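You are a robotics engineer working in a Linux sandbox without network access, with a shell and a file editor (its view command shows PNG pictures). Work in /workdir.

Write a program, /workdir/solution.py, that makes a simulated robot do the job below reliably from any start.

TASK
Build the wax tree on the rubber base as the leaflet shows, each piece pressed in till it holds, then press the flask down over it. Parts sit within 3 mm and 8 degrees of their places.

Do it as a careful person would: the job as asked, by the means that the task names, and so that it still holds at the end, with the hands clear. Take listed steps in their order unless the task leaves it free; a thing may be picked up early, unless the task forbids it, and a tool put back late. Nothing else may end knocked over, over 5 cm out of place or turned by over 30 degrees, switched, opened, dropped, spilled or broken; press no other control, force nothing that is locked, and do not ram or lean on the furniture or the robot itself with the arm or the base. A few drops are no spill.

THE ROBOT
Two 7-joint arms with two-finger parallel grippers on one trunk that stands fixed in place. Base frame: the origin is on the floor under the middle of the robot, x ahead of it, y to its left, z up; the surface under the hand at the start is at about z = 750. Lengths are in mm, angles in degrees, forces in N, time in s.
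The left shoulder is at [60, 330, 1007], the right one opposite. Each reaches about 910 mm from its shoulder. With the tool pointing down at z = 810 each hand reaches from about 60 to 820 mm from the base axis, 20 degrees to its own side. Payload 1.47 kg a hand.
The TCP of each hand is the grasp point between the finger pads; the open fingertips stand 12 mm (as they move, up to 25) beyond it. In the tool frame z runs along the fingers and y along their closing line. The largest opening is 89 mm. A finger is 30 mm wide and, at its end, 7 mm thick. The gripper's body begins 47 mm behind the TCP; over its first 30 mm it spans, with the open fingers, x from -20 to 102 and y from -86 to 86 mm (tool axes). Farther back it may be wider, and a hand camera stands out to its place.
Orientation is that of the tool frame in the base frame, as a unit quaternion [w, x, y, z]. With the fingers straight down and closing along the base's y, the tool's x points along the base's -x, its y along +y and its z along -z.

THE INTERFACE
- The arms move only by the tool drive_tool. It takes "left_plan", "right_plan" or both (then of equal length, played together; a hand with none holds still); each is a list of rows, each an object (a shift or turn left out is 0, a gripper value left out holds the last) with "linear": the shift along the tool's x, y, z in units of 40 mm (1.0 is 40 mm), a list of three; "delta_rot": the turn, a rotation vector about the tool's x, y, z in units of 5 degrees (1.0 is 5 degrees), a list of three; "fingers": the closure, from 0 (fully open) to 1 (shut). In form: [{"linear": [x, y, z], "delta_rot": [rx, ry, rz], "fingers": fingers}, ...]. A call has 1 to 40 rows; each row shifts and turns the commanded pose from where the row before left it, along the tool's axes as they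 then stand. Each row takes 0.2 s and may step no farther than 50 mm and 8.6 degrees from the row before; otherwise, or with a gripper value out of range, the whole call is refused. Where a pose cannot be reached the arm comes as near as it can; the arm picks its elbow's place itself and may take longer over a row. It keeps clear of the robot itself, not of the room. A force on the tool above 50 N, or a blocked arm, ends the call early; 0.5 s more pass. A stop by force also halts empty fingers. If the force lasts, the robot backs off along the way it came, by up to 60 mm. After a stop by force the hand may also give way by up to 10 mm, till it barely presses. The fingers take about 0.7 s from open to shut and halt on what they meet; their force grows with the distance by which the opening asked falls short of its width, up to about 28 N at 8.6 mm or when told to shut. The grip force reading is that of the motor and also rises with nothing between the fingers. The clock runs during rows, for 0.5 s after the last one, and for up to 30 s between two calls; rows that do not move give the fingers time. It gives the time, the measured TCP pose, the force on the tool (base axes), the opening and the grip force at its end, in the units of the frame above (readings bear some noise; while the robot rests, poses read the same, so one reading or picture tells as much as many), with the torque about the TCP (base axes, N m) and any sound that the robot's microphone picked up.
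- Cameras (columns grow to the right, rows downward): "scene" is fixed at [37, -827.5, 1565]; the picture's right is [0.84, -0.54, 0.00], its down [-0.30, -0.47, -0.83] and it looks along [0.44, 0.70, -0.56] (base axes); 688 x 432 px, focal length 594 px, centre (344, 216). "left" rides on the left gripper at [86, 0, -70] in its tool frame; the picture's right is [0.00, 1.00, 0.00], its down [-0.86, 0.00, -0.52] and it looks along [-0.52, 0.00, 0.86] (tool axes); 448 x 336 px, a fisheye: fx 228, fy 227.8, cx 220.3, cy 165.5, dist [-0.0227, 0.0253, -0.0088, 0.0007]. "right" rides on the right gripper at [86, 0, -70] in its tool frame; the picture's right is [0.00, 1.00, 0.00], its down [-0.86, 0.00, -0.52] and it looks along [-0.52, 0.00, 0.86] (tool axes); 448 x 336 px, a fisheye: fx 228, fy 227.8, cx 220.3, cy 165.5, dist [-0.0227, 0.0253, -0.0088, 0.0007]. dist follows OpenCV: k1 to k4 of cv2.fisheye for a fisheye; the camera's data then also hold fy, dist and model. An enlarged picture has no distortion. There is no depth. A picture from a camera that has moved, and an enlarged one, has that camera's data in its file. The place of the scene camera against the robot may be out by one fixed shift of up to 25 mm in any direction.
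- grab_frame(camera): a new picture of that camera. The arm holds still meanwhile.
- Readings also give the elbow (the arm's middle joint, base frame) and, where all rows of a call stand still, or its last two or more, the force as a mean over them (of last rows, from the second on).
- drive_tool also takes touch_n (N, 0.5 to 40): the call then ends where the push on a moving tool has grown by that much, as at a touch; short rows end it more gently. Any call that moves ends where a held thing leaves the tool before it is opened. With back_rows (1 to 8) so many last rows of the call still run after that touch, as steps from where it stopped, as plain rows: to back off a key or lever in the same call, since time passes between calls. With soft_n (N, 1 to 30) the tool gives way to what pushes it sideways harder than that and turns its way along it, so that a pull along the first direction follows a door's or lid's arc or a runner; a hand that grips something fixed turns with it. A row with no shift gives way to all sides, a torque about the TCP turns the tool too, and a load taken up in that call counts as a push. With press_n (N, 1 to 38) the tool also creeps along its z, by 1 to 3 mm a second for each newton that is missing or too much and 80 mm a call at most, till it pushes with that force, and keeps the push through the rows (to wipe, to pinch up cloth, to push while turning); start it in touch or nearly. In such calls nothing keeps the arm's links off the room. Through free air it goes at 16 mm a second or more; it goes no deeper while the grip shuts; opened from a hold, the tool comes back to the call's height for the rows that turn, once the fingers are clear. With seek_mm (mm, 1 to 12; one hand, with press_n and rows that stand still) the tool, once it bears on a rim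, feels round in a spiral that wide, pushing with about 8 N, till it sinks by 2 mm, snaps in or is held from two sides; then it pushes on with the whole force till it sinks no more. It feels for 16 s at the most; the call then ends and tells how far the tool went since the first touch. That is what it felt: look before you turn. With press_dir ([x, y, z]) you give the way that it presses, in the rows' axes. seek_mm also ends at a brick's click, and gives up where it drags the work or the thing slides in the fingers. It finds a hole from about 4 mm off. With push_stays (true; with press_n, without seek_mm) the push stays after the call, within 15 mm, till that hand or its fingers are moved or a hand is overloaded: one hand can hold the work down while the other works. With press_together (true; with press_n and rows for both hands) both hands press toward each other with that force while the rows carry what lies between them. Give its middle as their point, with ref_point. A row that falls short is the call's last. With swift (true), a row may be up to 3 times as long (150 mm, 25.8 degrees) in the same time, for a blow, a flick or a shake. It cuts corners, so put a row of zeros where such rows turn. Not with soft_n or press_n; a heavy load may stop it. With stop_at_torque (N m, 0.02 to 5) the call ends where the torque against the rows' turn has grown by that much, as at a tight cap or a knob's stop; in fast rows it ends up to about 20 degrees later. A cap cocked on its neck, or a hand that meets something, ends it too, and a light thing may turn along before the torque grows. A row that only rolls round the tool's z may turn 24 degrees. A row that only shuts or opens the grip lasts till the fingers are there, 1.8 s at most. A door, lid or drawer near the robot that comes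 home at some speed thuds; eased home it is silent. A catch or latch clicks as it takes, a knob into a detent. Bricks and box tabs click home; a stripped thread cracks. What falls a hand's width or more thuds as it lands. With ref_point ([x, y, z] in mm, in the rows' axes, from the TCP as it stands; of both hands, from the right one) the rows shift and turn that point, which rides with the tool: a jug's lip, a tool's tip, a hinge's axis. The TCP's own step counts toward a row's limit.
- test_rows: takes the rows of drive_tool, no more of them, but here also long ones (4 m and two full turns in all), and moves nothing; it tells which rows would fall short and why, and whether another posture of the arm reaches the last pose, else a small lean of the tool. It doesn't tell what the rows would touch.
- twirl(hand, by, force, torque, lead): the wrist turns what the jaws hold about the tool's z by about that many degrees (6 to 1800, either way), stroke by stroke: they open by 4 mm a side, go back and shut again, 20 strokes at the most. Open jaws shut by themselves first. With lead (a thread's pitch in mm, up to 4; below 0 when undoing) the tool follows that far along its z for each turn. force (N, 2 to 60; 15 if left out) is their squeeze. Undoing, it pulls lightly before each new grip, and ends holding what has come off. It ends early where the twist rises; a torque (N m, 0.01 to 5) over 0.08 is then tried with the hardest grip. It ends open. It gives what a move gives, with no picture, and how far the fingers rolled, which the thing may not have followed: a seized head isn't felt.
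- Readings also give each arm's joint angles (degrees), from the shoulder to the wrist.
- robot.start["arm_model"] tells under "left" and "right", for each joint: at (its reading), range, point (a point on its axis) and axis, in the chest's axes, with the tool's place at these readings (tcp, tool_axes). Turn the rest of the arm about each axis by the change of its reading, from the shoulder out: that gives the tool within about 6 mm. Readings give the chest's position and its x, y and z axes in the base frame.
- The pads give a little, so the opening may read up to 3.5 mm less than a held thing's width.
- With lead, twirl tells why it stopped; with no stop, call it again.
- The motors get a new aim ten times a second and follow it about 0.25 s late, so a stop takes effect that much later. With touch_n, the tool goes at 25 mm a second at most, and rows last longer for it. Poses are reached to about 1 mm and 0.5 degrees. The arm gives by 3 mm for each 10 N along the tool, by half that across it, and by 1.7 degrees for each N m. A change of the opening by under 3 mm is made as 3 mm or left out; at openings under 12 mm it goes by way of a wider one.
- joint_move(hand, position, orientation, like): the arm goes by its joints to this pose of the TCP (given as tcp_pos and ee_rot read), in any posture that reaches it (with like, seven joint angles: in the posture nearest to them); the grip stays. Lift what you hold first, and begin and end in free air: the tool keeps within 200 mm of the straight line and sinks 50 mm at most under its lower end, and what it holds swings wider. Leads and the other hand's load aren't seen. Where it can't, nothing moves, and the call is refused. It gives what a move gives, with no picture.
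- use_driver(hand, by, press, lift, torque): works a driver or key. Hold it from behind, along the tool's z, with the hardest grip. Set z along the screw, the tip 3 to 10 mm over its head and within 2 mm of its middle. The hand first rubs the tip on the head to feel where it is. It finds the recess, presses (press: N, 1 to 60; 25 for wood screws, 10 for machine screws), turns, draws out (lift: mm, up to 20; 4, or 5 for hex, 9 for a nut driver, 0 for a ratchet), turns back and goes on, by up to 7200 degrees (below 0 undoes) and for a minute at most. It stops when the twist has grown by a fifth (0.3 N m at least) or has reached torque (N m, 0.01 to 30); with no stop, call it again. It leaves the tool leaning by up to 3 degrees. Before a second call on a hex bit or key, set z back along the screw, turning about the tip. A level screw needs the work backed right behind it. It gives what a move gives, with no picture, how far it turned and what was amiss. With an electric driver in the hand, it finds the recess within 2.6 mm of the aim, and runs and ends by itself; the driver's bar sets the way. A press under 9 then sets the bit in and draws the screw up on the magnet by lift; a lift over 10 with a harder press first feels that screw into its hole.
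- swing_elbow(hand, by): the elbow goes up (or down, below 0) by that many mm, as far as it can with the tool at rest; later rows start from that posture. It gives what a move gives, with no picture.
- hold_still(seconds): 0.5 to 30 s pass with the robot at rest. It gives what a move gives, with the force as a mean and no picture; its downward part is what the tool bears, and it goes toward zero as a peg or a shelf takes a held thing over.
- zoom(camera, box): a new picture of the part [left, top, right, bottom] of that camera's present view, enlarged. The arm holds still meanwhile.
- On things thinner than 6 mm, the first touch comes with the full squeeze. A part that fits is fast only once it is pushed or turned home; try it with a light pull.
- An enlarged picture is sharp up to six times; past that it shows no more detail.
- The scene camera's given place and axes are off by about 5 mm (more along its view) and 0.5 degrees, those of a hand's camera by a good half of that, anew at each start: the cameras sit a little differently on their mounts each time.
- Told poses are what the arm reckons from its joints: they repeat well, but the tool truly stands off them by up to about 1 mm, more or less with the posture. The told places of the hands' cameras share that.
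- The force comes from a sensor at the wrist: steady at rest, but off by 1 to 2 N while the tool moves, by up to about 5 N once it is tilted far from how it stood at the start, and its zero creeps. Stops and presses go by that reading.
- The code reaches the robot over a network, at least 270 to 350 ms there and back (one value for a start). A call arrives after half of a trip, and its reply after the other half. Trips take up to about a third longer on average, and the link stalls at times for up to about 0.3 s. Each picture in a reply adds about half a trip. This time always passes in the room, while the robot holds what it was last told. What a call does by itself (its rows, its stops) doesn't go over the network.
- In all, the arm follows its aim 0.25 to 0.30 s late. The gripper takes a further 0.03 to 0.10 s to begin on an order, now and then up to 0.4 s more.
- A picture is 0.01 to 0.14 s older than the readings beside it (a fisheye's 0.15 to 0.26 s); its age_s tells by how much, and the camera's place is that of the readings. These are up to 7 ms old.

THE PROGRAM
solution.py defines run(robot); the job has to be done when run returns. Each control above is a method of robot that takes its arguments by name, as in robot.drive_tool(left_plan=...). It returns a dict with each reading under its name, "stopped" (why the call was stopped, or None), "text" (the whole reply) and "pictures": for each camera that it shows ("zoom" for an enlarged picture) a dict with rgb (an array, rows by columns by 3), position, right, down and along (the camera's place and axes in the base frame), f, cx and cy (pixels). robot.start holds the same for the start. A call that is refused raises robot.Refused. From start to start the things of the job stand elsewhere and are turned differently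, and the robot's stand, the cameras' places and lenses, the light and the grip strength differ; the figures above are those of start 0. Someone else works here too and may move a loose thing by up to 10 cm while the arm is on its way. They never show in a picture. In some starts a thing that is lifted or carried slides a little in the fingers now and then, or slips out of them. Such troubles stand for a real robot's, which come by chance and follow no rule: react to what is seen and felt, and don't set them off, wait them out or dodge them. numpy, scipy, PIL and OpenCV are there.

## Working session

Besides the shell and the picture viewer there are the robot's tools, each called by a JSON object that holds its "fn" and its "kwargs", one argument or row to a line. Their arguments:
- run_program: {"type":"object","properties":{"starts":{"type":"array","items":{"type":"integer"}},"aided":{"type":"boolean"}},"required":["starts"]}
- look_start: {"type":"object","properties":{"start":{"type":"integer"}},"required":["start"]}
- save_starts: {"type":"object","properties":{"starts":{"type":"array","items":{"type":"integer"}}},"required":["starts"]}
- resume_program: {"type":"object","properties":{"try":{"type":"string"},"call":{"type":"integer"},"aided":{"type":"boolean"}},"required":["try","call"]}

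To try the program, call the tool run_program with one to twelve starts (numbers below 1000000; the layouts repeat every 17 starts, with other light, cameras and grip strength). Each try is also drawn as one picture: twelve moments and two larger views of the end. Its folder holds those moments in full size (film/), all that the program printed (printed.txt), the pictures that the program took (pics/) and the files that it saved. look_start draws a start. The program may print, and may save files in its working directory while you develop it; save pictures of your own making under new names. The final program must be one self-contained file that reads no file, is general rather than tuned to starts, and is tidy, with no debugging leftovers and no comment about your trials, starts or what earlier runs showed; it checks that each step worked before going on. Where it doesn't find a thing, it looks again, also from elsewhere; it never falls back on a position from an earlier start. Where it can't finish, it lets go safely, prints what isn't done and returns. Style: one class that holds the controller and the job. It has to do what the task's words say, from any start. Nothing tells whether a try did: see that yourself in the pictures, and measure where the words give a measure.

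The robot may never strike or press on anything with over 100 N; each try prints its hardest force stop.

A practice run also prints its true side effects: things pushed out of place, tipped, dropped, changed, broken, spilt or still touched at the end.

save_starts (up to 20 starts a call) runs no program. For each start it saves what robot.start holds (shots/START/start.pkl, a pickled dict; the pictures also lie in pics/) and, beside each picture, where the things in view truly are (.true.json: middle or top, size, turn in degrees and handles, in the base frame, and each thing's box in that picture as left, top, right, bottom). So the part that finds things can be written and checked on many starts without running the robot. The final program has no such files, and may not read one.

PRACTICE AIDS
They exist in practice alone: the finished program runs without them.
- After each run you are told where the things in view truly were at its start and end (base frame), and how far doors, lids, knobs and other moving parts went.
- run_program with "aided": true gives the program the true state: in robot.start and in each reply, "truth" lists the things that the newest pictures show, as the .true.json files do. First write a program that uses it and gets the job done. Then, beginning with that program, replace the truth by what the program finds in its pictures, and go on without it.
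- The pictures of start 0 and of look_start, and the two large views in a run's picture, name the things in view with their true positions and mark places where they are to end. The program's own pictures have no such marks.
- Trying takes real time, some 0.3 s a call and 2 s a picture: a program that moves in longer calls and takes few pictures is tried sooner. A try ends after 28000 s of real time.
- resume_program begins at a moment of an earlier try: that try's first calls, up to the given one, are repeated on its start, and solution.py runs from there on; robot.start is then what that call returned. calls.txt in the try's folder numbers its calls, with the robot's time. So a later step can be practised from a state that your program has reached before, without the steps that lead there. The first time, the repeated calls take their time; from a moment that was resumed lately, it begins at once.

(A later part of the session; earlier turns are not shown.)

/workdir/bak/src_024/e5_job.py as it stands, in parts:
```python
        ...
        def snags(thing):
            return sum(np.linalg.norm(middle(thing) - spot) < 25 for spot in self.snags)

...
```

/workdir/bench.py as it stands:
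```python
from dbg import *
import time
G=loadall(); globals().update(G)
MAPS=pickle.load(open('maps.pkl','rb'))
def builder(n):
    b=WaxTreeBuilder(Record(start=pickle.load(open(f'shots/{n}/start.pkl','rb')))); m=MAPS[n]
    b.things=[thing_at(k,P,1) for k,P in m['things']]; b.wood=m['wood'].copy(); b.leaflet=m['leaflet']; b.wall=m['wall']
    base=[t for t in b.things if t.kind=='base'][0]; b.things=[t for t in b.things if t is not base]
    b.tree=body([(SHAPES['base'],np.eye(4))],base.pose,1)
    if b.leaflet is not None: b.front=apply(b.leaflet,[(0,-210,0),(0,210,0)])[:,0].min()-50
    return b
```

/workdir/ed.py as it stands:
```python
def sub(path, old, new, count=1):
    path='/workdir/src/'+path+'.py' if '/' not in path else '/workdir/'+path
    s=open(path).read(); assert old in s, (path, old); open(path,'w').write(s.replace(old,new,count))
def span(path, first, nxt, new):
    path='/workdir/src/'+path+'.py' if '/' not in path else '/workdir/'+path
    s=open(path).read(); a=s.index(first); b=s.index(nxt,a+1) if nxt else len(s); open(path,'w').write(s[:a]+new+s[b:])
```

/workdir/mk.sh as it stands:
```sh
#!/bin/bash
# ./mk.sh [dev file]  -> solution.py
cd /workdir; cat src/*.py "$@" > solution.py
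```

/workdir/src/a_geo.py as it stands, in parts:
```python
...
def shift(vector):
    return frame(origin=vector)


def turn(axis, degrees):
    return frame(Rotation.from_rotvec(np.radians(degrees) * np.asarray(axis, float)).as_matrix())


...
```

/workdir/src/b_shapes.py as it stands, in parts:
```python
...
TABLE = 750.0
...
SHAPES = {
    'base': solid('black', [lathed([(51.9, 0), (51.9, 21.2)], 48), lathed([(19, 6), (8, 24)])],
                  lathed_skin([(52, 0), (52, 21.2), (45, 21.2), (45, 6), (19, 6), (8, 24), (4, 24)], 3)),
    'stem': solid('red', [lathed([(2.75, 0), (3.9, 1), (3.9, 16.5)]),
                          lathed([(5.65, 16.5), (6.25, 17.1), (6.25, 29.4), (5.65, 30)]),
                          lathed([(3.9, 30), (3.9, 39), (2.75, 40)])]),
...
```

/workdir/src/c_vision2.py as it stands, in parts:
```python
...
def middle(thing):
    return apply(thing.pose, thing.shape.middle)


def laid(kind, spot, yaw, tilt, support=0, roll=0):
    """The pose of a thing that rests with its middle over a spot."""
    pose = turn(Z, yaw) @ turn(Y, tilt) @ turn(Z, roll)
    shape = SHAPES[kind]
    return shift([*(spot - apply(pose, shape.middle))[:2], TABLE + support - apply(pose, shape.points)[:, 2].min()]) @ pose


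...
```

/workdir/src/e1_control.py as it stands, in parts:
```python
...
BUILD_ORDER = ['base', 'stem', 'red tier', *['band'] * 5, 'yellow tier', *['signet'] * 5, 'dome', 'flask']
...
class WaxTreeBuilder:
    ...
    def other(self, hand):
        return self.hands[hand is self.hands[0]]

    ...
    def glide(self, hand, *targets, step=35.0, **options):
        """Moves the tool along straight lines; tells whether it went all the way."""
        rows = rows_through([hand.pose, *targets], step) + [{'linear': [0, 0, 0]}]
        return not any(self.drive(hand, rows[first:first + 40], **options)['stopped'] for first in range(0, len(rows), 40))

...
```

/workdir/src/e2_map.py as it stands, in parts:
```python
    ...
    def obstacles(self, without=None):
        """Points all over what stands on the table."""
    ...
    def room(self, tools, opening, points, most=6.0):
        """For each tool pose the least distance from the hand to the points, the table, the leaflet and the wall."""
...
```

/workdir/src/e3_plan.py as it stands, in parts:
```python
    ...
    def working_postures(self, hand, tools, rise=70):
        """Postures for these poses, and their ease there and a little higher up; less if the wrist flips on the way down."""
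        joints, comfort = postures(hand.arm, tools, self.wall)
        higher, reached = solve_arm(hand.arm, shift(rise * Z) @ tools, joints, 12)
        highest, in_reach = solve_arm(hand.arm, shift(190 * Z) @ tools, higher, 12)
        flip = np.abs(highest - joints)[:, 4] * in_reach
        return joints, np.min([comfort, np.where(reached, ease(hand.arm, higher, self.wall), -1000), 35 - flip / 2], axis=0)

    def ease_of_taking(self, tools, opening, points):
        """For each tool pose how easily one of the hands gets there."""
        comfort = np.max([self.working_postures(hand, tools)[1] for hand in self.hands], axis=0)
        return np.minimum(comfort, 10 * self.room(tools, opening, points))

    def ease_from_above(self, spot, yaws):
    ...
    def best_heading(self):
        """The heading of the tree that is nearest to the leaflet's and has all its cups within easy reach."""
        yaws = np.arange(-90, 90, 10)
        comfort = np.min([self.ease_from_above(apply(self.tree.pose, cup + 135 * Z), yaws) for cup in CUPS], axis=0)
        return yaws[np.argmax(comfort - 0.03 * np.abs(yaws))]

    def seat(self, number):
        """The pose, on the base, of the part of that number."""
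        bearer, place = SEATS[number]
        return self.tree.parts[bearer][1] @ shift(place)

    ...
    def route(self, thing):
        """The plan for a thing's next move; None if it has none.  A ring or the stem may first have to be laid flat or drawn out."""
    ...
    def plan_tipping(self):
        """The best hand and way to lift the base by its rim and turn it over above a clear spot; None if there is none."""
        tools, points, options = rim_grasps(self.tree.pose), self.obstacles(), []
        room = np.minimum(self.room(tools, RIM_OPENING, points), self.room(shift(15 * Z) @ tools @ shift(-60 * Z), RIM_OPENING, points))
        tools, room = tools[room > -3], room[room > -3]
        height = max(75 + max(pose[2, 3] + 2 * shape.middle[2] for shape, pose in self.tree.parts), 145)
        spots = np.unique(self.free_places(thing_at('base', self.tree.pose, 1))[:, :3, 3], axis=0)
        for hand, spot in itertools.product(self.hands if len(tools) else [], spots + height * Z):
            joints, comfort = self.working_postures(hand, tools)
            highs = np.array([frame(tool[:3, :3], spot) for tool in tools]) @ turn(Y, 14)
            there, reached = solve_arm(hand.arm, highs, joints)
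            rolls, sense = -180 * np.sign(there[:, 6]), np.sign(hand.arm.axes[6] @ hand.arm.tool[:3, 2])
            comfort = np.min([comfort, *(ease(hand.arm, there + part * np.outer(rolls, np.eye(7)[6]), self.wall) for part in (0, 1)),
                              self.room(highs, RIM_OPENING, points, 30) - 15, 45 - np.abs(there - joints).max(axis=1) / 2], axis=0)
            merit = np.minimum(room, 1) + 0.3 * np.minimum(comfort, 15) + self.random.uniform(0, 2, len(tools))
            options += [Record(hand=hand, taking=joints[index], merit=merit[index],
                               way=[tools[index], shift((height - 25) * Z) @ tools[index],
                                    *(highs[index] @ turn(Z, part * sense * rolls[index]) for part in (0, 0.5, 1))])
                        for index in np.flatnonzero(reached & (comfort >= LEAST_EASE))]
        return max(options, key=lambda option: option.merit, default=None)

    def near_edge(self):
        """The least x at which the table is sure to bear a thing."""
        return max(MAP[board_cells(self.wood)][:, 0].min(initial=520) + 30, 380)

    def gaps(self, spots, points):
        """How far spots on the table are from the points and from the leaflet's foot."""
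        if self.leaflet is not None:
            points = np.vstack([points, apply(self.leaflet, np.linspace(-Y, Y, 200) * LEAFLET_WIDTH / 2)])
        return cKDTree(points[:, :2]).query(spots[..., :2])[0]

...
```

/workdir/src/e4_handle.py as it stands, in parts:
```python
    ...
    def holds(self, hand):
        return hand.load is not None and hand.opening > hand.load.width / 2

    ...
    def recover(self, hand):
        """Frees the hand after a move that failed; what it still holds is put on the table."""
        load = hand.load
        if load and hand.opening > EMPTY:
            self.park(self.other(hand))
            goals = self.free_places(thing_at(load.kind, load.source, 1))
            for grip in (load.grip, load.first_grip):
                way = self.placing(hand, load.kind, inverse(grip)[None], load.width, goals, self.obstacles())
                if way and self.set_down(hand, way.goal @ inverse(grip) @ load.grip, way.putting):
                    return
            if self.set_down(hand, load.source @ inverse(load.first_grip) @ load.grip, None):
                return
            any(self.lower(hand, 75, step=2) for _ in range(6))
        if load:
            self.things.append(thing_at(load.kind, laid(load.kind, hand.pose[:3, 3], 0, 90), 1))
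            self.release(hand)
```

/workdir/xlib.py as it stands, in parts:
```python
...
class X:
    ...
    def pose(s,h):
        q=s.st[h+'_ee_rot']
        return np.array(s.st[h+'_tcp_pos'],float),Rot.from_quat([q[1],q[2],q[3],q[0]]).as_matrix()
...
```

```bash
cd /workdir; grep -H "pick !! False\|lift !! False" runs/04[4-9]_*/log.txt runs/05[014]_*/log.txt | cut -c1-130; for s in 58 59; do grep -A8 "pick !! False\|lift !! False" runs/051_start$s/log.txt | grep -v "fit \|touch" | cut -c1-140; done
```

```text
runs/044_start32/log.txt:[54 119]  pick !! False l [659.4  88.7 792.3] o19.2 F[ 0.1 -0.6  0.1] (6s)
runs/044_start33/log.txt:[717 1395]  lift !! False l [601.4  78.3 895. ] o8.8 F[-4.2 -1.  -1. ] (0s)
runs/044_start33/log.txt:[872 1720]  lift !! False l [567.7  92.6 893.9] o8.4 F[-4.7 -1.8 -0.6] (0s)
runs/044_start36/log.txt:[844 1716]  pick !! False l [737.2 223.4 966.8] o20.5 F[-1.5 -0.8 -0.5] (6s)
runs/044_start36/log.txt:[882 1802]  pick !! False l [731.  308.9 971.5] o19.6 F[-2.1 -1.  -0.8] (10s)
runs/044_start36/log.txt:[887 1810]  pick !! False l [717.3 295.2 954.7] o19.6 F[-1.8 -0.8 -0.2] (4s)
runs/044_start36/log.txt:[958 1976]  pick !! False l [712.3 293.4 978.5] o20.5 F[-1.3 -1.2  0.2] (8s)
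runs/044_start36/log.txt:[963 1986]  pick !! False l [716.8 294.1 954.6] o20.5 F[-1.4 -0.9  0.5] (5s)
runs/044_start36/log.txt:[1034 2146]  pick !! False l [706.9 281.9 979.9] o20.5 F[-0.6 -0.9  0. ] (8s)
runs/044_start36/log.txt:[1041 2159]  pick !! False l [706.  265.6 974.5] o20.5 F[-0.4 -0.7 -0.4] (6s)
runs/044_start36/log.txt:[1079 2247]  pick !! False l [705.7 274.6 978.4] o20.5 F[-0.7 -1.  -0.1] (11s)
runs/044_start36/log.txt:[1084 2255]  pick !! False l [725.9 303.3 954.2] o20.5 F[-1.7 -1.   0.1] (4s)
runs/044_start36/log.txt:[1153 2412]  pick !! False l [710.2 250.8 954.5] o19.6 F[-1.1 -1.4  0.3] (5s)
runs/044_start36/log.txt:[1195 2507]  pick !! False l [709.2 287.5 978.8] o20.5 F[-1.4 -1.1  0.9] (7s)
runs/044_start36/log.txt:[1233 2591]  pick !! False l [725.  305.7 970.9] o19.6 F[-1.3 -1.1 -0.2] (12s)
runs/044_start38/log.txt:[833 1614]  pick !! False l [536.2 100.2 947.7] o20.3 F[-0.3 -1.   1.1] (8s)
runs/044_start39/log.txt:[470 886]  pick !! False l [690.4 177.8 941.1] o15.1 F[-0.3 -0.2  0.3] (6s)
runs/044_start39/log.txt:[489 920]  pick !! False l [689.4 177.6 940.6] o14.4 F[-0.2  0.1  0.5] (7s)
runs/044_start39/log.txt:[700 1335]  pick !! False l [711.5  65.8 791.2] o27.2 F[-0.1  0.   0.7] (7s)
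runs/045_start5/log.txt:[55 127]  pick !! False l [548.9 -25.5 846.3] o19.4 F[-0.8 -1.8  3.1] (6s)
runs/046_start40/log.txt:[341 658]  pick !! False l [649.2 -69.2 842.2] o12.5 F[-0.6 -0.2  0.7] (6s)
runs/046_start40/log.txt:[650 1286]  lift !! False l [549.4 131.9 894.5] o8.8 F[-1.4 -1.  -2.3] (0s)
runs/046_start40/log.txt:[805 1622]  lift !! False l [677.8 125.8 914. ] o0.0 F[-0.9  0.3  0.4] (0s)
runs/046_start43/log.txt:[91 196]  lift !! False l [605.1 145.6 911.3] o0.0 F[-0.3 -0.2 -0.9] (0s)
runs/046_start43/log.txt:[132 297]  pick !! False l [631.9 176.9 824.6] o47.3 F[ 0.2  0.  -0.1] (7s)
runs/046_start43/log.txt:[206 480]  pick !! False l [633.3 177.4 824.5] o47.3 F[ 0.4  0.  -0.3] (6s)
runs/046_start43/log.txt:[219 508]  pick !! False l [633.4 177.5 824.6] o47.3 F[ 0.4  0.3 -0.2] (6s)
runs/046_start43/log.txt:[261 615]  pick !! False l [636.9 182.5 824.4] o47.3 F[ 0.3 -0.1 -0.2] (6s)
runs/046_start43/log.txt:[276 651]  pick !! False r [624.1 163.6 822.9] o46.9 F[0.3 0.6 0.3] (7s)
runs/046_start43/log.txt:[314 748]  pick !! False l [633.7 178.1 824.2] o47.3 F[ 0.2  0.1 -0.1] (6s)
runs/046_start43/log.txt:[327 776]  pick !! False l [632.6 177.5 824.9] o47.3 F[ 0.3  0.1 -0.2] (7s)
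runs/046_start43/log.txt:[370 882]  pick !! False l [633.3 177.8 824.8] o47.3 F[ 0.3 -0.2  0. ] (7s)
runs/046_start43/log.txt:[384 913]  pick !! False l [633.5 177.9 825. ] o46.9 F[ 0.  -0.2 -0.1] (7s)
runs/046_start43/log.txt:[430 1027]  pick !! False r [624.2 165.3 823.6] o46.9 F[ 1.2  0.8 -0.2] (9s)
runs/046_start43/log.txt:[444 1060]  pick !! False l [633.5 177.6 824.9] o47.3 F[ 0.4 -0.1 -0.3] (7s)
runs/046_start43/log.txt:[485 1163]  pick !! False l [636.5 181.1 824.6] o47.3 F[ 0.2 -0.2 -0.5] (6s)
runs/046_start43/log.txt:[498 1198]  pick !! False l [638.3 182.5 824.4] o46.9 F[ 0.3 -0.3 -0.4] (8s)
runs/046_start45/log.txt:[57 126]  pick !! False l [302.6 457.2 792.6] o19.1 F[-0.4 -0.3 -0.2] (7s)
runs/046_start45/log.txt:[78 170]  lift !! False l [ 443.3  340.3 1009.7] o0.0 F[ 1.  -0.5 -1. ] (0s)
runs/046_start46/log.txt:[56 118]  pick !! False l [526.4 378.1 818. ] o19.2 F[-0.1 -0.2  0. ] (7s)
runs/046_start47/log.txt:[611 1207]  lift !! False r [662.5 171.6 896.2] o8.8 F[ 2.9 -1.4 -0.3] (0s)
runs/046_start49/log.txt:[447 893]  lift !! False l [427.2  89.5 895.1] o8.7 F[-0.2 -0.4 -1.1] (0s)
runs/046_start49/log.txt:[500 1015]  lift !! False l [426.1  92.2 895.9] o8.4 F[ 0.1 -0.5 -1.3] (0s)
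runs/046_start49/log.txt:[804 1692]  lift !! False l [342.4  89.  896.4] o8.1 F[ 0.5 -0.3  0.3] (0s)
runs/049_start7/log.txt:[107 248]  pick !! False l [475.6 311.2 834.7] o27.5 F[-0.2  0.4  0. ] (6s)
runs/051_start51/log.txt:[116 237]  lift !! False l [ 530.9  240.  1017.4] o0.0 F[-2.2 -1.4 -1.4] (0s)
runs/051_start51/log.txt:[676 1313]  pick !! False l [ 331.6  340.7 1054. ] o24.1 F[-0.8  0.2 -1.2] (7s)
runs/051_start58/log.txt:[603 1202]  lift !! False l [605.4 151.7 894.3] o8.8 F[-0.1 -0.8  0.9] (0s)
runs/051_start58/log.txt:[648 1306]  lift !! False l [610.1 151.5 894.5] o8.8 F[ 0.  -0.4  0.9] (0s)
runs/051_start58/log.txt:[750 1557]  lift !! False l [606.9 151.8 895. ] o8.8 F[-0.4  0.1  0.6] (0s)
runs/051_start59/log.txt:[567 1148]  lift !! False l [656.6  82.3 926.5] o8.8 F[ 0.1 -0.9  0.3] (0s)
runs/051_start59/log.txt:[633 1302]  pick !! False l [675.4  93.6 960.6] o14.8 F[ 1.  -0.6  0.5] (13s)
runs/051_start59/log.txt:[677 1402]  pick !! False l [675.4  92.8 960.9] o15.3 F[ 1.1 -0.5  0.6] (20s)
runs/051_start59/log.txt:[686 1417]  pick !! False l [672.7  96.3 960.8] o15.3 F[ 1.3 -0.6  0.6] (9s)
runs/051_start59/log.txt:[1159 2403]  lift !! False l [ 537.4   99.5 1098.7] o0.0 F[ 0.9 -0.4  0.4] (0s)
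runs/051_start62/log.txt:[155 363]  pick !! False l [ 390.3 -157.5  818.9] o20.0 F[ 0.1  0.  -0.2] (9s)
runs/051_start62/log.txt:[963 1980]  lift !! False l [442.  -80.  991.3] o0.0 F[-0.4 -0.5 -0.5] (0s)
runs/051_start62/log.txt:[1079 2227]  pick !! False l [ 439.5 -229.7  783.3] o0.0 F[ 0.2 -0.3  5.3] (14s)
runs/051_start62/log.txt:[1100 2275]  pick !! False l [ 429.9 -232.7  783.9] o3.2 F[ 0.1 -0.2  6.3] (16s)
runs/054_start2/log.txt:[54 122]  pick !! False l [599.6 239.4 792.3] o19.6 F[-0.5  0.   0.1] (8s)
runs/054_start2/log.txt:[80 179]  lift !! False l [743.2 274.8 868. ] o0.0 F[-0.8 -0.5 -0.9] (0s)
runs/054_start3/log.txt:[66 143]  lift !! False l [683.  208.4 867.1] o0.0 F[ 0.8 -0.1  0.1] (0s)
runs/054_start3/log.txt:[349 824]  pick !! False l [593.  291.2 817.9] o24.8 F[-0.5  0.9  0.3] (8s)
runs/054_start3/log.txt:[364 851]  pick !! False l [593.7 289.9 817.1] o24.8 F[-0.6  0.5  0. ] (9s)
runs/054_start3/log.txt:[412 959]  pick !! False l [593.1 290.7 818. ] o23.9 F[-0.5  0.6 -0.1] (9s)
runs/054_start3/log.txt:[762 1630]  lift !! False l [671.4 197.8 898. ] o0.0 F[-0.4  0.9 -0.4] (0s)
runs/054_start3/log.txt:[1093 2383]  pick !! False l [637.5 168.8 880.7] o12.5 F[-0.3  1.2 -1.3] (15s)
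runs/054_start3/log.txt:[1264 2702]  pick !! False l [383.5 186.6 783.9] o9.9 F[-6.9  1.4 17.5] (12s)
runs/054_start4/log.txt:[67 144]  lift !! False l [635.1  41.8 865.6] o0.0 F[-0.1  0.1 -0.5] (0s)
runs/054_start4/log.txt:[618 1309]  lift !! False l [612.6  -7.9 895.7] o0.0 F[ 0.3 -0.1 -0.4] (0s)
runs/054_start4/log.txt:[1219 2595]  lift !! False r [567.4  41.9 915.7] o0.0 F[ 0.1 -0.1  0.2] (0s)
runs/054_start5/log.txt:[70 149]  lift !! False r [710.2 176.8 867.3] o0.0 F[ 0.6 -0.1 -0.8] (0s)
runs/054_start5/log.txt:[217 509]  pick !! False l [502.8 172.3 821.3] o19.4 F[ 0.7  1.  -0.4] (6s)
runs/054_start5/log.txt:[622 1315]  lift !! False l [685.1 145.6 898.4] o0.0 F[ 0.3 -0.5 -2. ] (0s)
runs/054_start5/log.txt:[1239 2641]  lift !! False r [639.4 158.3 908.6] o0.0 F[ 0.4 -0.1 -0.2] (0s)
runs/054_start7/log.txt:[97 212]  lift !! False l [632.4 240.2 864.7] o0.0 F[-0.6  0.4 -0.2] (0s)
runs/054_start7/log.txt:[721 1537]  lift !! False l [574.6 165.3 897.9] o0.0 F[-0.2  0.   0.4] (0s)
runs/054_start8/log.txt:[67 147]  lift !! False l [679.8  99.3 865.6] o0.0 F[0.7 1.6 0. ] (0s)
runs/054_start8/log.txt:[555 1161]  lift !! False l [652.4  59.5 897.7] o0.0 F[-0.1 -0.4  0.1] (0s)
runs/054_start8/log.txt:[1238 2704]  lift !! False l [654.7 140.  894.4] o8.8 F[0.2 1.3 1.5] (0s)
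runs/054_start8/log.txt:[1376 3007]  lift !! False l [523.   57.5 904.1] o0.0 F[-0.4 -0.1  0.4] (0s)
runs/054_start8/log.txt:[1535 3321]  lift !! False l [621.8  55.5 916.1] o0.0 F[0.5 1.7 0.4] (0s)
runs/054_start8/log.txt:[1834 4002]  pick !! False l [580.1 159.7 775.1] o9.2 F[ 0.2 -0.5  1.3] (10s)
runs/054_start8/log.txt:[2062 4503]  lift !! False l [ 538.4  103.7 1121.3] o0.0 F[ 0.1 -0.6  0.6] (0s)
[603 1202]  lift !! False l [605.4 151.7 894.3] o8.8 F[-0.1 -0.8  0.9] (0s)
[603 1202] move !! False l [605.4 151.7 894.3] o8.8 F[-0.1 -0.8  0.9] (24s)
[609 1223]   lower True l [450.9 185.4 774.3] o8.8 F[-0.1  0.1  0.6] tip[-154.8  -34.4    0.8] (3s)
[611 1226]  set_down True l [451.  185.1 804.2] o24.5 F[-0.2  0.   0.2] (11s)
[611 1226] recover None l [451.  185.1 804.2] o24.5 F[-0.2  0.   0.2] (11s)
[611 1226] === part 11 signet
[616 1233] locate  signet [450.8 177.  758.2] tilt 68 s0.94 m1.00 (5s)
[616 1233] route  signet drag left [-40.   -1.3   0. ] (1s)
--
[648 1306]  lift !! False l [610.1 151.5 894.5] o8.8 F[ 0.  -0.4  0.9] (0s)
[648 1306] move !! False l [610.1 151.5 894.5] o8.8 F[ 0.  -0.4  0.9] (26s)
[649 1310]   !! REFUSED joint_move it found no way there; nothing moved
[654 1332]   lower True l [404.9 178.3 774.7] o8.8 F[0.1 0.2 0.8] tip[-176.9   -7.4    1.5] (4s)
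[656 1335]  set_down True l [405.  177.3 805. ] o24.1 F[-0.3  0.3  0.2] (19s)
[656 1335] recover None l [405.  177.3 805. ] o24.1 F[-0.3  0.3  0.2] (20s)
[687 1385] survey None missing 0 wall 634 front 629 (72s)
[687 1385] === part 11 signet
--
[750 1557]  lift !! False l [606.9 151.8 895. ] o8.8 F[-0.4  0.1  0.6] (0s)
[750 1557] move !! False l [606.9 151.8 895. ] o8.8 F[-0.4  0.1  0.6] (30s)
[756 1580]   lower True l [ 494.7 -196.3  774. ] o8.5 F[-0.1  0.5  0.7] tip[-132.8 -408.     0.4] (4s)
[758 1583]  set_down True l [ 494.5 -196.3  804.3] o24.8 F[-0.3  0.7  0.3] (15s)
[758 1583] recover None l [ 494.5 -196.3  804.3] o24.8 F[-0.3  0.7  0.3] (16s)
[758 1583] === part 11 signet
[763 1591] locate  signet [516.5 300.1 753.9] tilt 83 s0.87 m0.99 (5s)
[763 1591] route  signet seat 11 grasps left room 3.5 5.2 ease 20 z[ 0.5  0.9 -0.1] take[ 45  20 -41 132  24  33 120] put[ 43  45   0  94 -7
[567 1148]  lift !! False l [656.6  82.3 926.5] o8.8 F[ 0.1 -0.9  0.3] (0s)
[567 1148] move !! False l [656.6  82.3 926.5] o8.8 F[ 0.1 -0.9  0.3] (24s)
[573 1172]   lower True l [531.1  55.2 775.2] o8.8 F[ 0.9 -0.5  0.8] tip[-126.5  -21.9    1.3] (4s)
[575 1176]  set_down True l [530.4  55.6 805.4] o23.9 F[ 0.9 -0.7  0.3] (14s)
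[575 1176] recover None l [530.4  55.6 805.4] o23.9 F[ 0.9 -0.7  0.3] (15s)
[575 1176] === part 9 signet
[580 1182] locate  signet [537.   60.5 758.3] tilt 68 s0.92 m1.00 (6s)
[580 1182] route  signet drag left [ 24.8 -31.4  -0. ] (1s)
--
[633 1302]  pick !! False l [675.4  93.6 960.6] o14.8 F[ 1.  -0.6  0.5] (13s)
[633 1302] move !! False l [675.4  93.6 960.6] o14.8 F[ 1.  -0.6  0.5] (13s)
[633 1302] recover None l [675.4  93.6 960.6] o14.8 F[ 1.  -0.6  0.5] (0s)
[667 1358] survey None missing 0 wall 534 front 731 (84s)
[667 1358] === part 9 signet
[667 1358]  still_seated True  (0s)
[667 1358] locate  signet [674.8  93.4 891.6] tilt 0 s0.00 m0.85 (0s)
[667 1358] route  signet home 9 grasps left room 2.5 2.0 ease 13 z[ 0.  0. -1.] take[ 43  47 -39  63  28  78 124] put[ 20  49   0  56   0  7
--
[677 1402]  pick !! False l [675.4  92.8 960.9] o15.3 F[ 1.1 -0.5  0.6] (20s)
[677 1402] move !! False l [675.4  92.8 960.9] o15.3 F[ 1.1 -0.5  0.6] (20s)
[677 1402] recover None l [675.4  92.8 960.9] o15.3 F[ 1.1 -0.5  0.6] (0s)
[677 1402] === part 9 signet
[677 1402]  still_seated True  (0s)
[677 1402] locate  signet [674.8  93.5 891.5] tilt 0 s0.00 m0.89 (0s)
[677 1402] route  signet home 9 grasps left room 2.5 1.9 ease 15 z[ 0.  0. -1.] take[ 43  46 -39  65  28  77 123] put[ 19  48   0  57   0  7
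--
[686 1417]  pick !! False l [672.7  96.3 960.8] o15.3 F[ 1.3 -0.6  0.6] (9s)
[686 1417] move !! False l [672.7  96.3 960.8] o15.3 F[ 1.3 -0.6  0.6] (9s)
[686 1417] recover None l [672.7  96.3 960.8] o15.3 F[ 1.3 -0.6  0.6] (0s)
[689 1424]  !! REFUSED joint_move it found no way there; nothing moved
[716 1466] survey None missing 0 wall 534 front 736 (75s)
[716 1466] === part 9 signet
[716 1466]  still_seated True  (0s)
[716 1466] locate  signet [674.8  93.5 891.5] tilt 0 s0.00 m0.93 (0s)
[716 1466] route  signet home 9 grasps left room 2.5 1.9 ease 13 z[ 0.  0. -1.] take[ 21  41   0  65   0  73 -42] put[ 20  49   0  56   0  7
--
[1159 2403]  lift !! False l [ 537.4   99.5 1098.7] o0.0 F[ 0.9 -0.4  0.4] (0s)
[1159 2403] move !! False l [ 537.4   99.5 1098.7] o0.0 F[ 0.9 -0.4  0.4] (23s)
[1161 2406] recover None l [ 537.3   99.8 1128.7] o12.7 F[ 0.7 -0.5  0.6] (1s)
[1161 2406] === part 15 flask
[1165 2411] locate  flask [600.6  39.  794.5] tilt 90 s0.48 m0.47 (8s)
[1165 2411] route  flask table None grasps left room 6.0 6.0 ease 3 z[-0.   0.3 -1. ] take[ 13  27   1 143 148  82 -86] put[ 36   8   0 117 
[1177 2445]  pick True l [541.1  76.4 837.1] o8.0 F[2.1 0.4 2.7] (18s)
```

```bash
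cd /workdir; grep -n "def laid" -A12 src/*.py | head -30; cat > t_rand.py <<'EOF'
from bench import *
from multiprocessing import Pool
import sys
def one(n):
    b=builder(n); t0=time.time(); hd=b.best_heading(); b.tree.pose=b.tree.pose@turn(Z,hd); out=['S%d'%n]
    rng=np.random.default_rng(n)
    for number,kind in enumerate(BUILD_ORDER[1:-1],1):
        t=[t for t in b.things if t.kind==kind][0]
        for rep in range({1:3,8:1,12:2}.get(number,0)):
            while True:
                spot=np.array([rng.uniform(b.near_edge(),min(740,b.front)),rng.uniform(-260,-60) if rep<2 else rng.uniform(-60,min(450,b.wall-120)),TABLE])
                if b.gaps(spot,b.obstacles(without=t))>(30 if number!=8 else 50): break
            t.pose=laid(kind,spot,rng.uniform(0,360),90) if number!=8 else shift(spot)@turn(Z,rng.uniform(0,360)); t.seat=None; b.snags=[]
            s='%s%s:'%(kind[:2],np.int32(spot[:2]))
            for k in range(8):
                p=b.route(t)
                if p is None: s+='x'; b.snags.append(middle(t)); continue
                if p.aim=='drag': s+='D'+p.hand.name[0].upper(); t.pose=shift(p.way)@t.pose; continue
                s+=p.aim[0]+p.hand.name[0].upper()
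                if p.aim!='table': break
                t.pose=p.goal
            else: s+='LOOP'
            out.append(s)
        b.things=[u for u in b.things if u is not t]
        b.tree.parts.append((SHAPES[kind],b.seat(len(b.tree.parts))))
    return ' '.join(out)+' %.0fs'%(time.time()-t0)
if __name__=='__main__':
    with Pool(2) as P:
        for r in P.imap(one,[int(a) for a in sys.argv[1:]] or range(17)): print(r,flush=True)
EOF
timeout 560 python3 t_rand.py
```

```text
src/c_vision2.py:29:def laid(kind, spot, yaw, tilt, support=0, roll=0):
src/c_vision2.py-30-    """The pose of a thing that rests with its middle over a spot."""
src/c_vision2.py-31-    pose = turn(Z, yaw) @ turn(Y, tilt) @ turn(Z, roll)
src/c_vision2.py-32-    shape = SHAPES[kind]
src/c_vision2.py-33-    return shift([*(spot - apply(pose, shape.middle))[:2], TABLE + support - apply(pose, shape.points)[:, 2].min()]) @ pose
src/c_vision2.py-34-
src/c_vision2.py-35-
src/c_vision2.py-36-def thing_at(kind, pose, doubt):
src/c_vision2.py-37-    showing = sunk(SHAPES[kind], PEG_DEPTH) if kind == 'band' and pose[2, 2] > 0.7 else SHAPES[kind]
src/c_vision2.py-38-    return Record(kind=kind, shape=SHAPES[kind], score=0.0, seat=None, **vars(body([(showing, np.eye(4))], pose, doubt)))
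src/c_vision2.py-39-
src/c_vision2.py-40-
src/c_vision2.py-41-def patches(view, colour):
S0 st[ 456 -256]:sR st[681 -96]:DLtLsL st[614 270]:sL ye[ 543 -232]:hL si[467 -93]:sL si[ 460 -192]:sR 20s
S1 st[ 574 -102]:sL st[ 558 -109]:sL st[506 209]:sR ye[ 556 -244]:hL si[ 504 -222]:sL si[ 528 -250]:sR 14s
S2 st[ 596 -200]:tRtRtRtRtRtRtRtRLOOP st[ 562 -139]:tRtRtRtRtRtRtRtRLOOP st[598 275]:sL ye[ 574 -173]:hL si[ 627 -133]:sR si[ 678 -181]:sR 30s
S3 st[ 465 -212]:sR st[ 581 -241]:sL st[537 203]:sR ye[ 514 -259]:hL si[ 515 -197]:sL si[ 626 -253]:sR 13s
S4 st[ 725 -186]:tRsL st[ 719 -190]:tRsL st[714 189]:sL ye[ 726 -196]:hR si[ 497 -243]:sL si[ 516 -228]:sR 20s
S5 st[692 -98]:tLsL st[ 566 -249]:DRtRsL st[592 191]:sL ye[ 660 -123]:hL si[ 651 -184]:tRsL si[ 690 -183]:sR 24s
S6 st[ 678 -235]:tRsL st[ 711 -258]:tRsL st[693 198]:tLsL ye[ 631 -258]:hR si[ 576 -209]:sR si[ 565 -205]:sR 17s
S7 st[ 578 -214]:sL st[ 599 -258]:sR st[463 166]:sR ye[ 625 -216]:hL si[ 542 -251]:sR si[ 520 -166]:sL 13s
S8 st[ 699 -181]:sL st[ 633 -139]:tRsL st[581  74]:sL ye[ 614 -146]:hL si[ 551 -133]:sL si[ 638 -168]:sR 15s
S9 st[ 675 -202]:sR st[ 651 -116]:sR st[673 408]:tLsL ye[ 653 -196]:hL si[679 -77]:sR si[592 -75]:sL 13s
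S10 st[ 731 -218]:tRsL st[ 709 -174]:tRsL st[608 401]:tLsL ye[ 715 -182]:hR si[ 712 -144]:sR si[ 736 -159]:sR 17s
S11 st[ 422 -160]:sL st[ 401 -230]:sR st[469 179]:sL ye[ 398 -228]:hL si[ 494 -121]:sR si[402 -90]:sL 9s
S12 st[ 479 -224]:sL st[ 539 -166]:tLsL st[588 390]:tLsL ye[ 482 -233]:hL si[ 467 -139]:sR si[ 510 -225]:sR 15s
S13 st[ 700 -207]:tRsR st[ 736 -202]:tRsR st[702 148]:sL ye[ 636 -210]:hR si[ 735 -152]:sR si[ 738 -253]:sR 14s
S14 st[ 689 -187]:sR st[ 604 -107]:tLsL st[580 231]:sL ye[ 660 -180]:hL si[ 731 -200]:sR si[ 707 -149]:sR 13s
S15 st[ 478 -251]:sL st[ 658 -103]:tLsL st[538 388]:sL ye[ 655 -107]:hL si[ 483 -142]:sL si[ 450 -188]:sL 20s
S16 st[ 512 -190]:sL st[ 526 -181]:sL st[683  83]:sL ye[ 574 -232]:hL si[ 628 -143]:tLsL si[ 639 -125]:tRsL 25s
```

```bash
cd /workdir; cat > /tmp/e.py <<'EOF'
from ed import *
sub('e3_plan', '''        """For each tool pose how easily one of the hands gets there."""
        comfort = np.max([self.working_postures(hand, tools)[1] for hand in self.hands], axis=0)
        return np.minimum(comfort, 10 * self.room(tools, opening, points))
''', '''        """For each tool pose how easily one of the hands gets there; the one farther from the tree is only a makeshift."""
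        near = min(self.hands, key=lambda hand: np.linalg.norm(hand.arm.points[0] - self.tree.pose[:3, 3]))
        comfort = np.maximum(self.working_postures(near, tools)[1], np.minimum(self.working_postures(self.other(near), tools)[1], 5))
        return np.minimum(comfort, 10 * self.room(tools, opening, points))
''')
sub('e3_plan', "merit = np.minimum(room, 1) + 0.3 * np.minimum(comfort, 15) + self.random.uniform(0, 2, len(tools))", "merit = 2 * np.minimum(room, 2) + 0.2 * np.minimum(comfort, 15) + self.random.uniform(0, 3, len(tools))")
sub('e4_handle', '''        """Frees the hand after a move that failed; what it still holds is put on the table."""
        load = hand.load
''', '''        """Frees the hand after a move that failed; what it still holds, after a slow lift if the hold is poor, is put on the table."""
        load = hand.load
        if load and not self.holds(hand):
            self.glide(hand, shift(20 * Z) @ hand.pose, step=2)
''')
EOF
PYTHONPATH=.:$PYTHONPATH python3 /tmp/e.py; ./mk.sh; timeout 560 python3 t_rand.py
```

```text
S0 st[ 456 -256]:sR st[681 -96]:DLtLsL st[614 270]:sL ye[ 543 -232]:hL si[467 -93]:sL si[ 460 -192]:sR 19s
S1 st[ 574 -102]:sL st[ 558 -109]:sL st[506 209]:sR ye[ 556 -244]:hL si[ 504 -222]:sL si[ 528 -250]:sR 13s
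S2 st[ 596 -200]:tRsL st[ 562 -139]:tRsL st[598 275]:sL ye[ 574 -173]:hL si[ 627 -133]:sR si[ 678 -181]:sR 15s
S3 st[ 465 -212]:sR st[ 581 -241]:sL st[537 203]:sR ye[ 514 -259]:hL si[ 515 -197]:sL si[ 626 -253]:sR 13s
S4 st[ 725 -186]:tRsL st[ 719 -190]:tRsL st[714 189]:sL ye[ 726 -196]:hR si[ 497 -243]:sL si[ 516 -228]:sR 19s
S5 st[692 -98]:tLsL st[ 566 -249]:DRtRsL st[592 191]:sL ye[ 660 -123]:hL si[ 651 -184]:tRsL si[ 690 -183]:sR 23s
S6 st[ 678 -235]:tRsL st[ 711 -258]:tRsL st[693 198]:tLsL ye[ 631 -258]:hR si[ 576 -209]:sR si[ 565 -205]:sR 16s
S7 st[ 578 -214]:sL st[ 599 -258]:sR st[463 166]:sR ye[ 625 -216]:hL si[ 542 -251]:sR si[ 520 -166]:sL 13s
S8 st[ 699 -181]:sL st[ 633 -139]:tRsL st[581  74]:sL ye[ 614 -146]:hL si[ 551 -133]:sL si[ 638 -168]:sR 14s
S9 st[ 675 -202]:sR st[ 651 -116]:sR st[673 408]:tLsL ye[ 653 -196]:hL si[679 -77]:sR si[592 -75]:sL 12s
S10 st[ 731 -218]:tRsL st[ 709 -174]:tRsL st[608 401]:tLsL ye[ 715 -182]:hR si[ 712 -144]:sR si[ 736 -159]:sR 16s
S11 st[ 422 -160]:sL st[ 401 -230]:sR st[469 179]:sL ye[ 398 -228]:hL si[ 494 -121]:sR si[402 -90]:sL 9s
S12 st[ 479 -224]:sL st[ 539 -166]:tLsL st[588 390]:tLsL ye[ 482 -233]:hL si[ 467 -139]:sR si[ 510 -225]:sR 15s
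S13 st[ 700 -207]:tRsL st[ 736 -202]:tRsL st[702 148]:sL ye[ 636 -210]:hR si[ 735 -152]:sR si[ 738 -253]:sR 14s
S14 st[ 689 -187]:sR st[ 604 -107]:tLsL st[580 231]:sL ye[ 660 -180]:hL si[ 731 -200]:sR si[ 707 -149]:sR 12s
S15 st[ 478 -251]:sL st[ 658 -103]:tLsL st[538 388]:sL ye[ 655 -107]:hL si[ 483 -142]:sL si[ 450 -188]:sL 21s
S16 st[ 512 -190]:sL st[ 526 -181]:sL st[683  83]:sL ye[ 574 -232]:hL si[ 628 -143]:tLsL si[ 639 -125]:tRsL 26s
```

```bash
cd /workdir; timeout 575 python3 t_plan.py > plan_out4.txt; cat plan_out4.txt | cut -c1-330
```

```text
S0 h0 st:sLhL re:hL ba:hL(3.5,0.9,e25) ba:hL ba:hL ba:hL ba:hL ye:hL si:sLhL si:sL(3.3,5.3,e2)hL si:sLhL si:tL~sL(3.5,1.3,e12)hL si:sLhL do:DR[-49 -49]sLhL 57s
S1 h0 st:sRhL re:hL ba:hL(3.5,0.9,e25) ba:hL ba:hL ba:hL ba:hL ye:hL si:tL~(0.6,5.2,e25)sL(3.5,1.4,e19)hL si:sLhL si:sLhL si:sLhL si:tL^sLhL do:sLhL 58s
S2 h30 st:sLhL re:hL ba:hL(3.5,0.9,e25) ba:hL ba:hL ba:hL ba:hL ye:hL(4.9,6.0,e6) si:sLhL si:sLhL si:sL(3.5,1.3,e19)hL si:sLhL si:sLhL(1.4,3.1,e25) do:sLhL 40s
S3 h0 st:sLhL re:hL ba:hL(3.5,0.9,e25) ba:hL ba:hL ba:hL ba:hL ye:hL si:TLhL si:sL(3.5,6.0,e3)hL si:sLhL si:tL~sLhL si:sRhL do:tL~sLhL 50s
S4 h0 st:sLhL re:hL ba:hL(3.5,0.9,e25) ba:hL ba:hL ba:hL ba:hL ye:hL si:sLhL si:sLhL si:sLhL si:tL^sLhL si:sRhL do:sLhL 53s
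S5 h0 st:sRhL re:hL ba:hL(3.5,0.9,e25) ba:hL ba:hL ba:hL ba:hL ye:hL si:TLhL si:sLhL si:sRhL si:sLhL si:sRhL do:sLhL 43s
S6 h0 st:sLhL re:hL ba:hL(3.5,0.9,e25) ba:hL ba:hL ba:hL ba:hL ye:hL si:sL(3.5,1.4,e17)hL si:sLhL si:sLhL si:tL^sLhL si:sRhL do:sLhL 48s
S7 h0 st:tL~sL(3.5,1.0,e23)hL re:hL ba:hL(3.5,0.9,e25) ba:hL ba:hL ba:hL ba:hL ye:hL si:tL^sL(3.5,1.4,e20)hL si:sL(1.4,4.0,e2)hL si:sLhL si:tL~sL(3.2,4.0,e7)hL si:sLhL do:sLhL 51s
S8 h0 st:sLhL re:hL ba:hL(3.5,0.9,e25) ba:hL ba:hL ba:hL ba:hL ye:hL si:TLhL si:sLhL si:tL^sLhL si:sR(3.5,2.4,e5)hL si:sR(1.9,0.6,e7)hL do:sLhL 52s
S9 h0 st:tL~sLhL re:hL ba:hL(3.5,0.9,e25) ba:hL ba:hL ba:hL ba:hL ye:hL si:sL(3.5,1.4,e19)hL si:sLhL si:sLhL si:tL~sRhL si:tL^sLhL do:tL^(2.9,6.0,e6)sLhL 58s
S10 h20 st:tL~sLhL re:hL ba:hL(3.5,0.9,e25) ba:hL ba:hL ba:hL ba:sL~hL ye:hL si:sL(3.5,1.4,e19)hL si:sL(0.5,5.3,e23)hL(0.8,3.3,e3) si:TL(3.5,5.8,e8)hL si:sRhL si:tR^sLhL(1.4,3.1,e25) do:DL[-69 121]sLhL 52s
S11 h0 st:tL~sL(3.5,1.0,e15)hL re:hL ba:hL(3.5,0.9,e25) ba:hL ba:hL ba:hL ba:hL ye:hL si:TLhL si:sLhL si:sRhL(1.0,5.6,e25) si:sLhL si:sLhL do:sL(1.5,1.7,e13)hL 35s
S12 h0 st:sLhL re:hL ba:hL(3.5,0.9,e25) ba:hL ba:hL ba:hL ba:hL ye:hL si:sRhL si:TLhL si:sLhL si:sLhL si:sLhL do:sLhL 46s
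S13 h0 st:tL~sLhL re:hL ba:hL(3.5,0.9,e25) ba:hL ba:hL ba:hL ba:hL ye:hL si:TLhL si:tL~sLhL si:sRhL(1.0,5.6,e25) si:sL(2.0,4.0,e6)hL si:sRhL do:sLhL 60s
S14 h0 st:sL(3.5,1.0,e22)hL re:hL ba:hL(3.5,0.9,e25) ba:hL ba:hL ba:hL ba:hL ye:hL si:sL(3.5,0.9,e4)hL si:sLhL si:tL^sLhL si:sLhL si:sR(3.5,0.7,e17)hL do:sLhL 48s
S15 h0 st:tL!sLhL re:hL ba:hL(3.5,0.9,e25) ba:hL ba:hL ba:hL ba:hL ye:hL si:sLhL si:sLhL si:sLhL(1.0,5.6,e25) si:tL~sLhL si:sLhL do:tL~(3.1,6.0,e4)sLhL 70s
S16 h0 st:sLhL re:hL ba:hL(3.5,0.9,e25) ba:hL ba:hL ba:hL ba:hL ye:hL si:sRhL si:sLhL si:sLhL si:sLhL si:sLhL do:sLhL 48s
```

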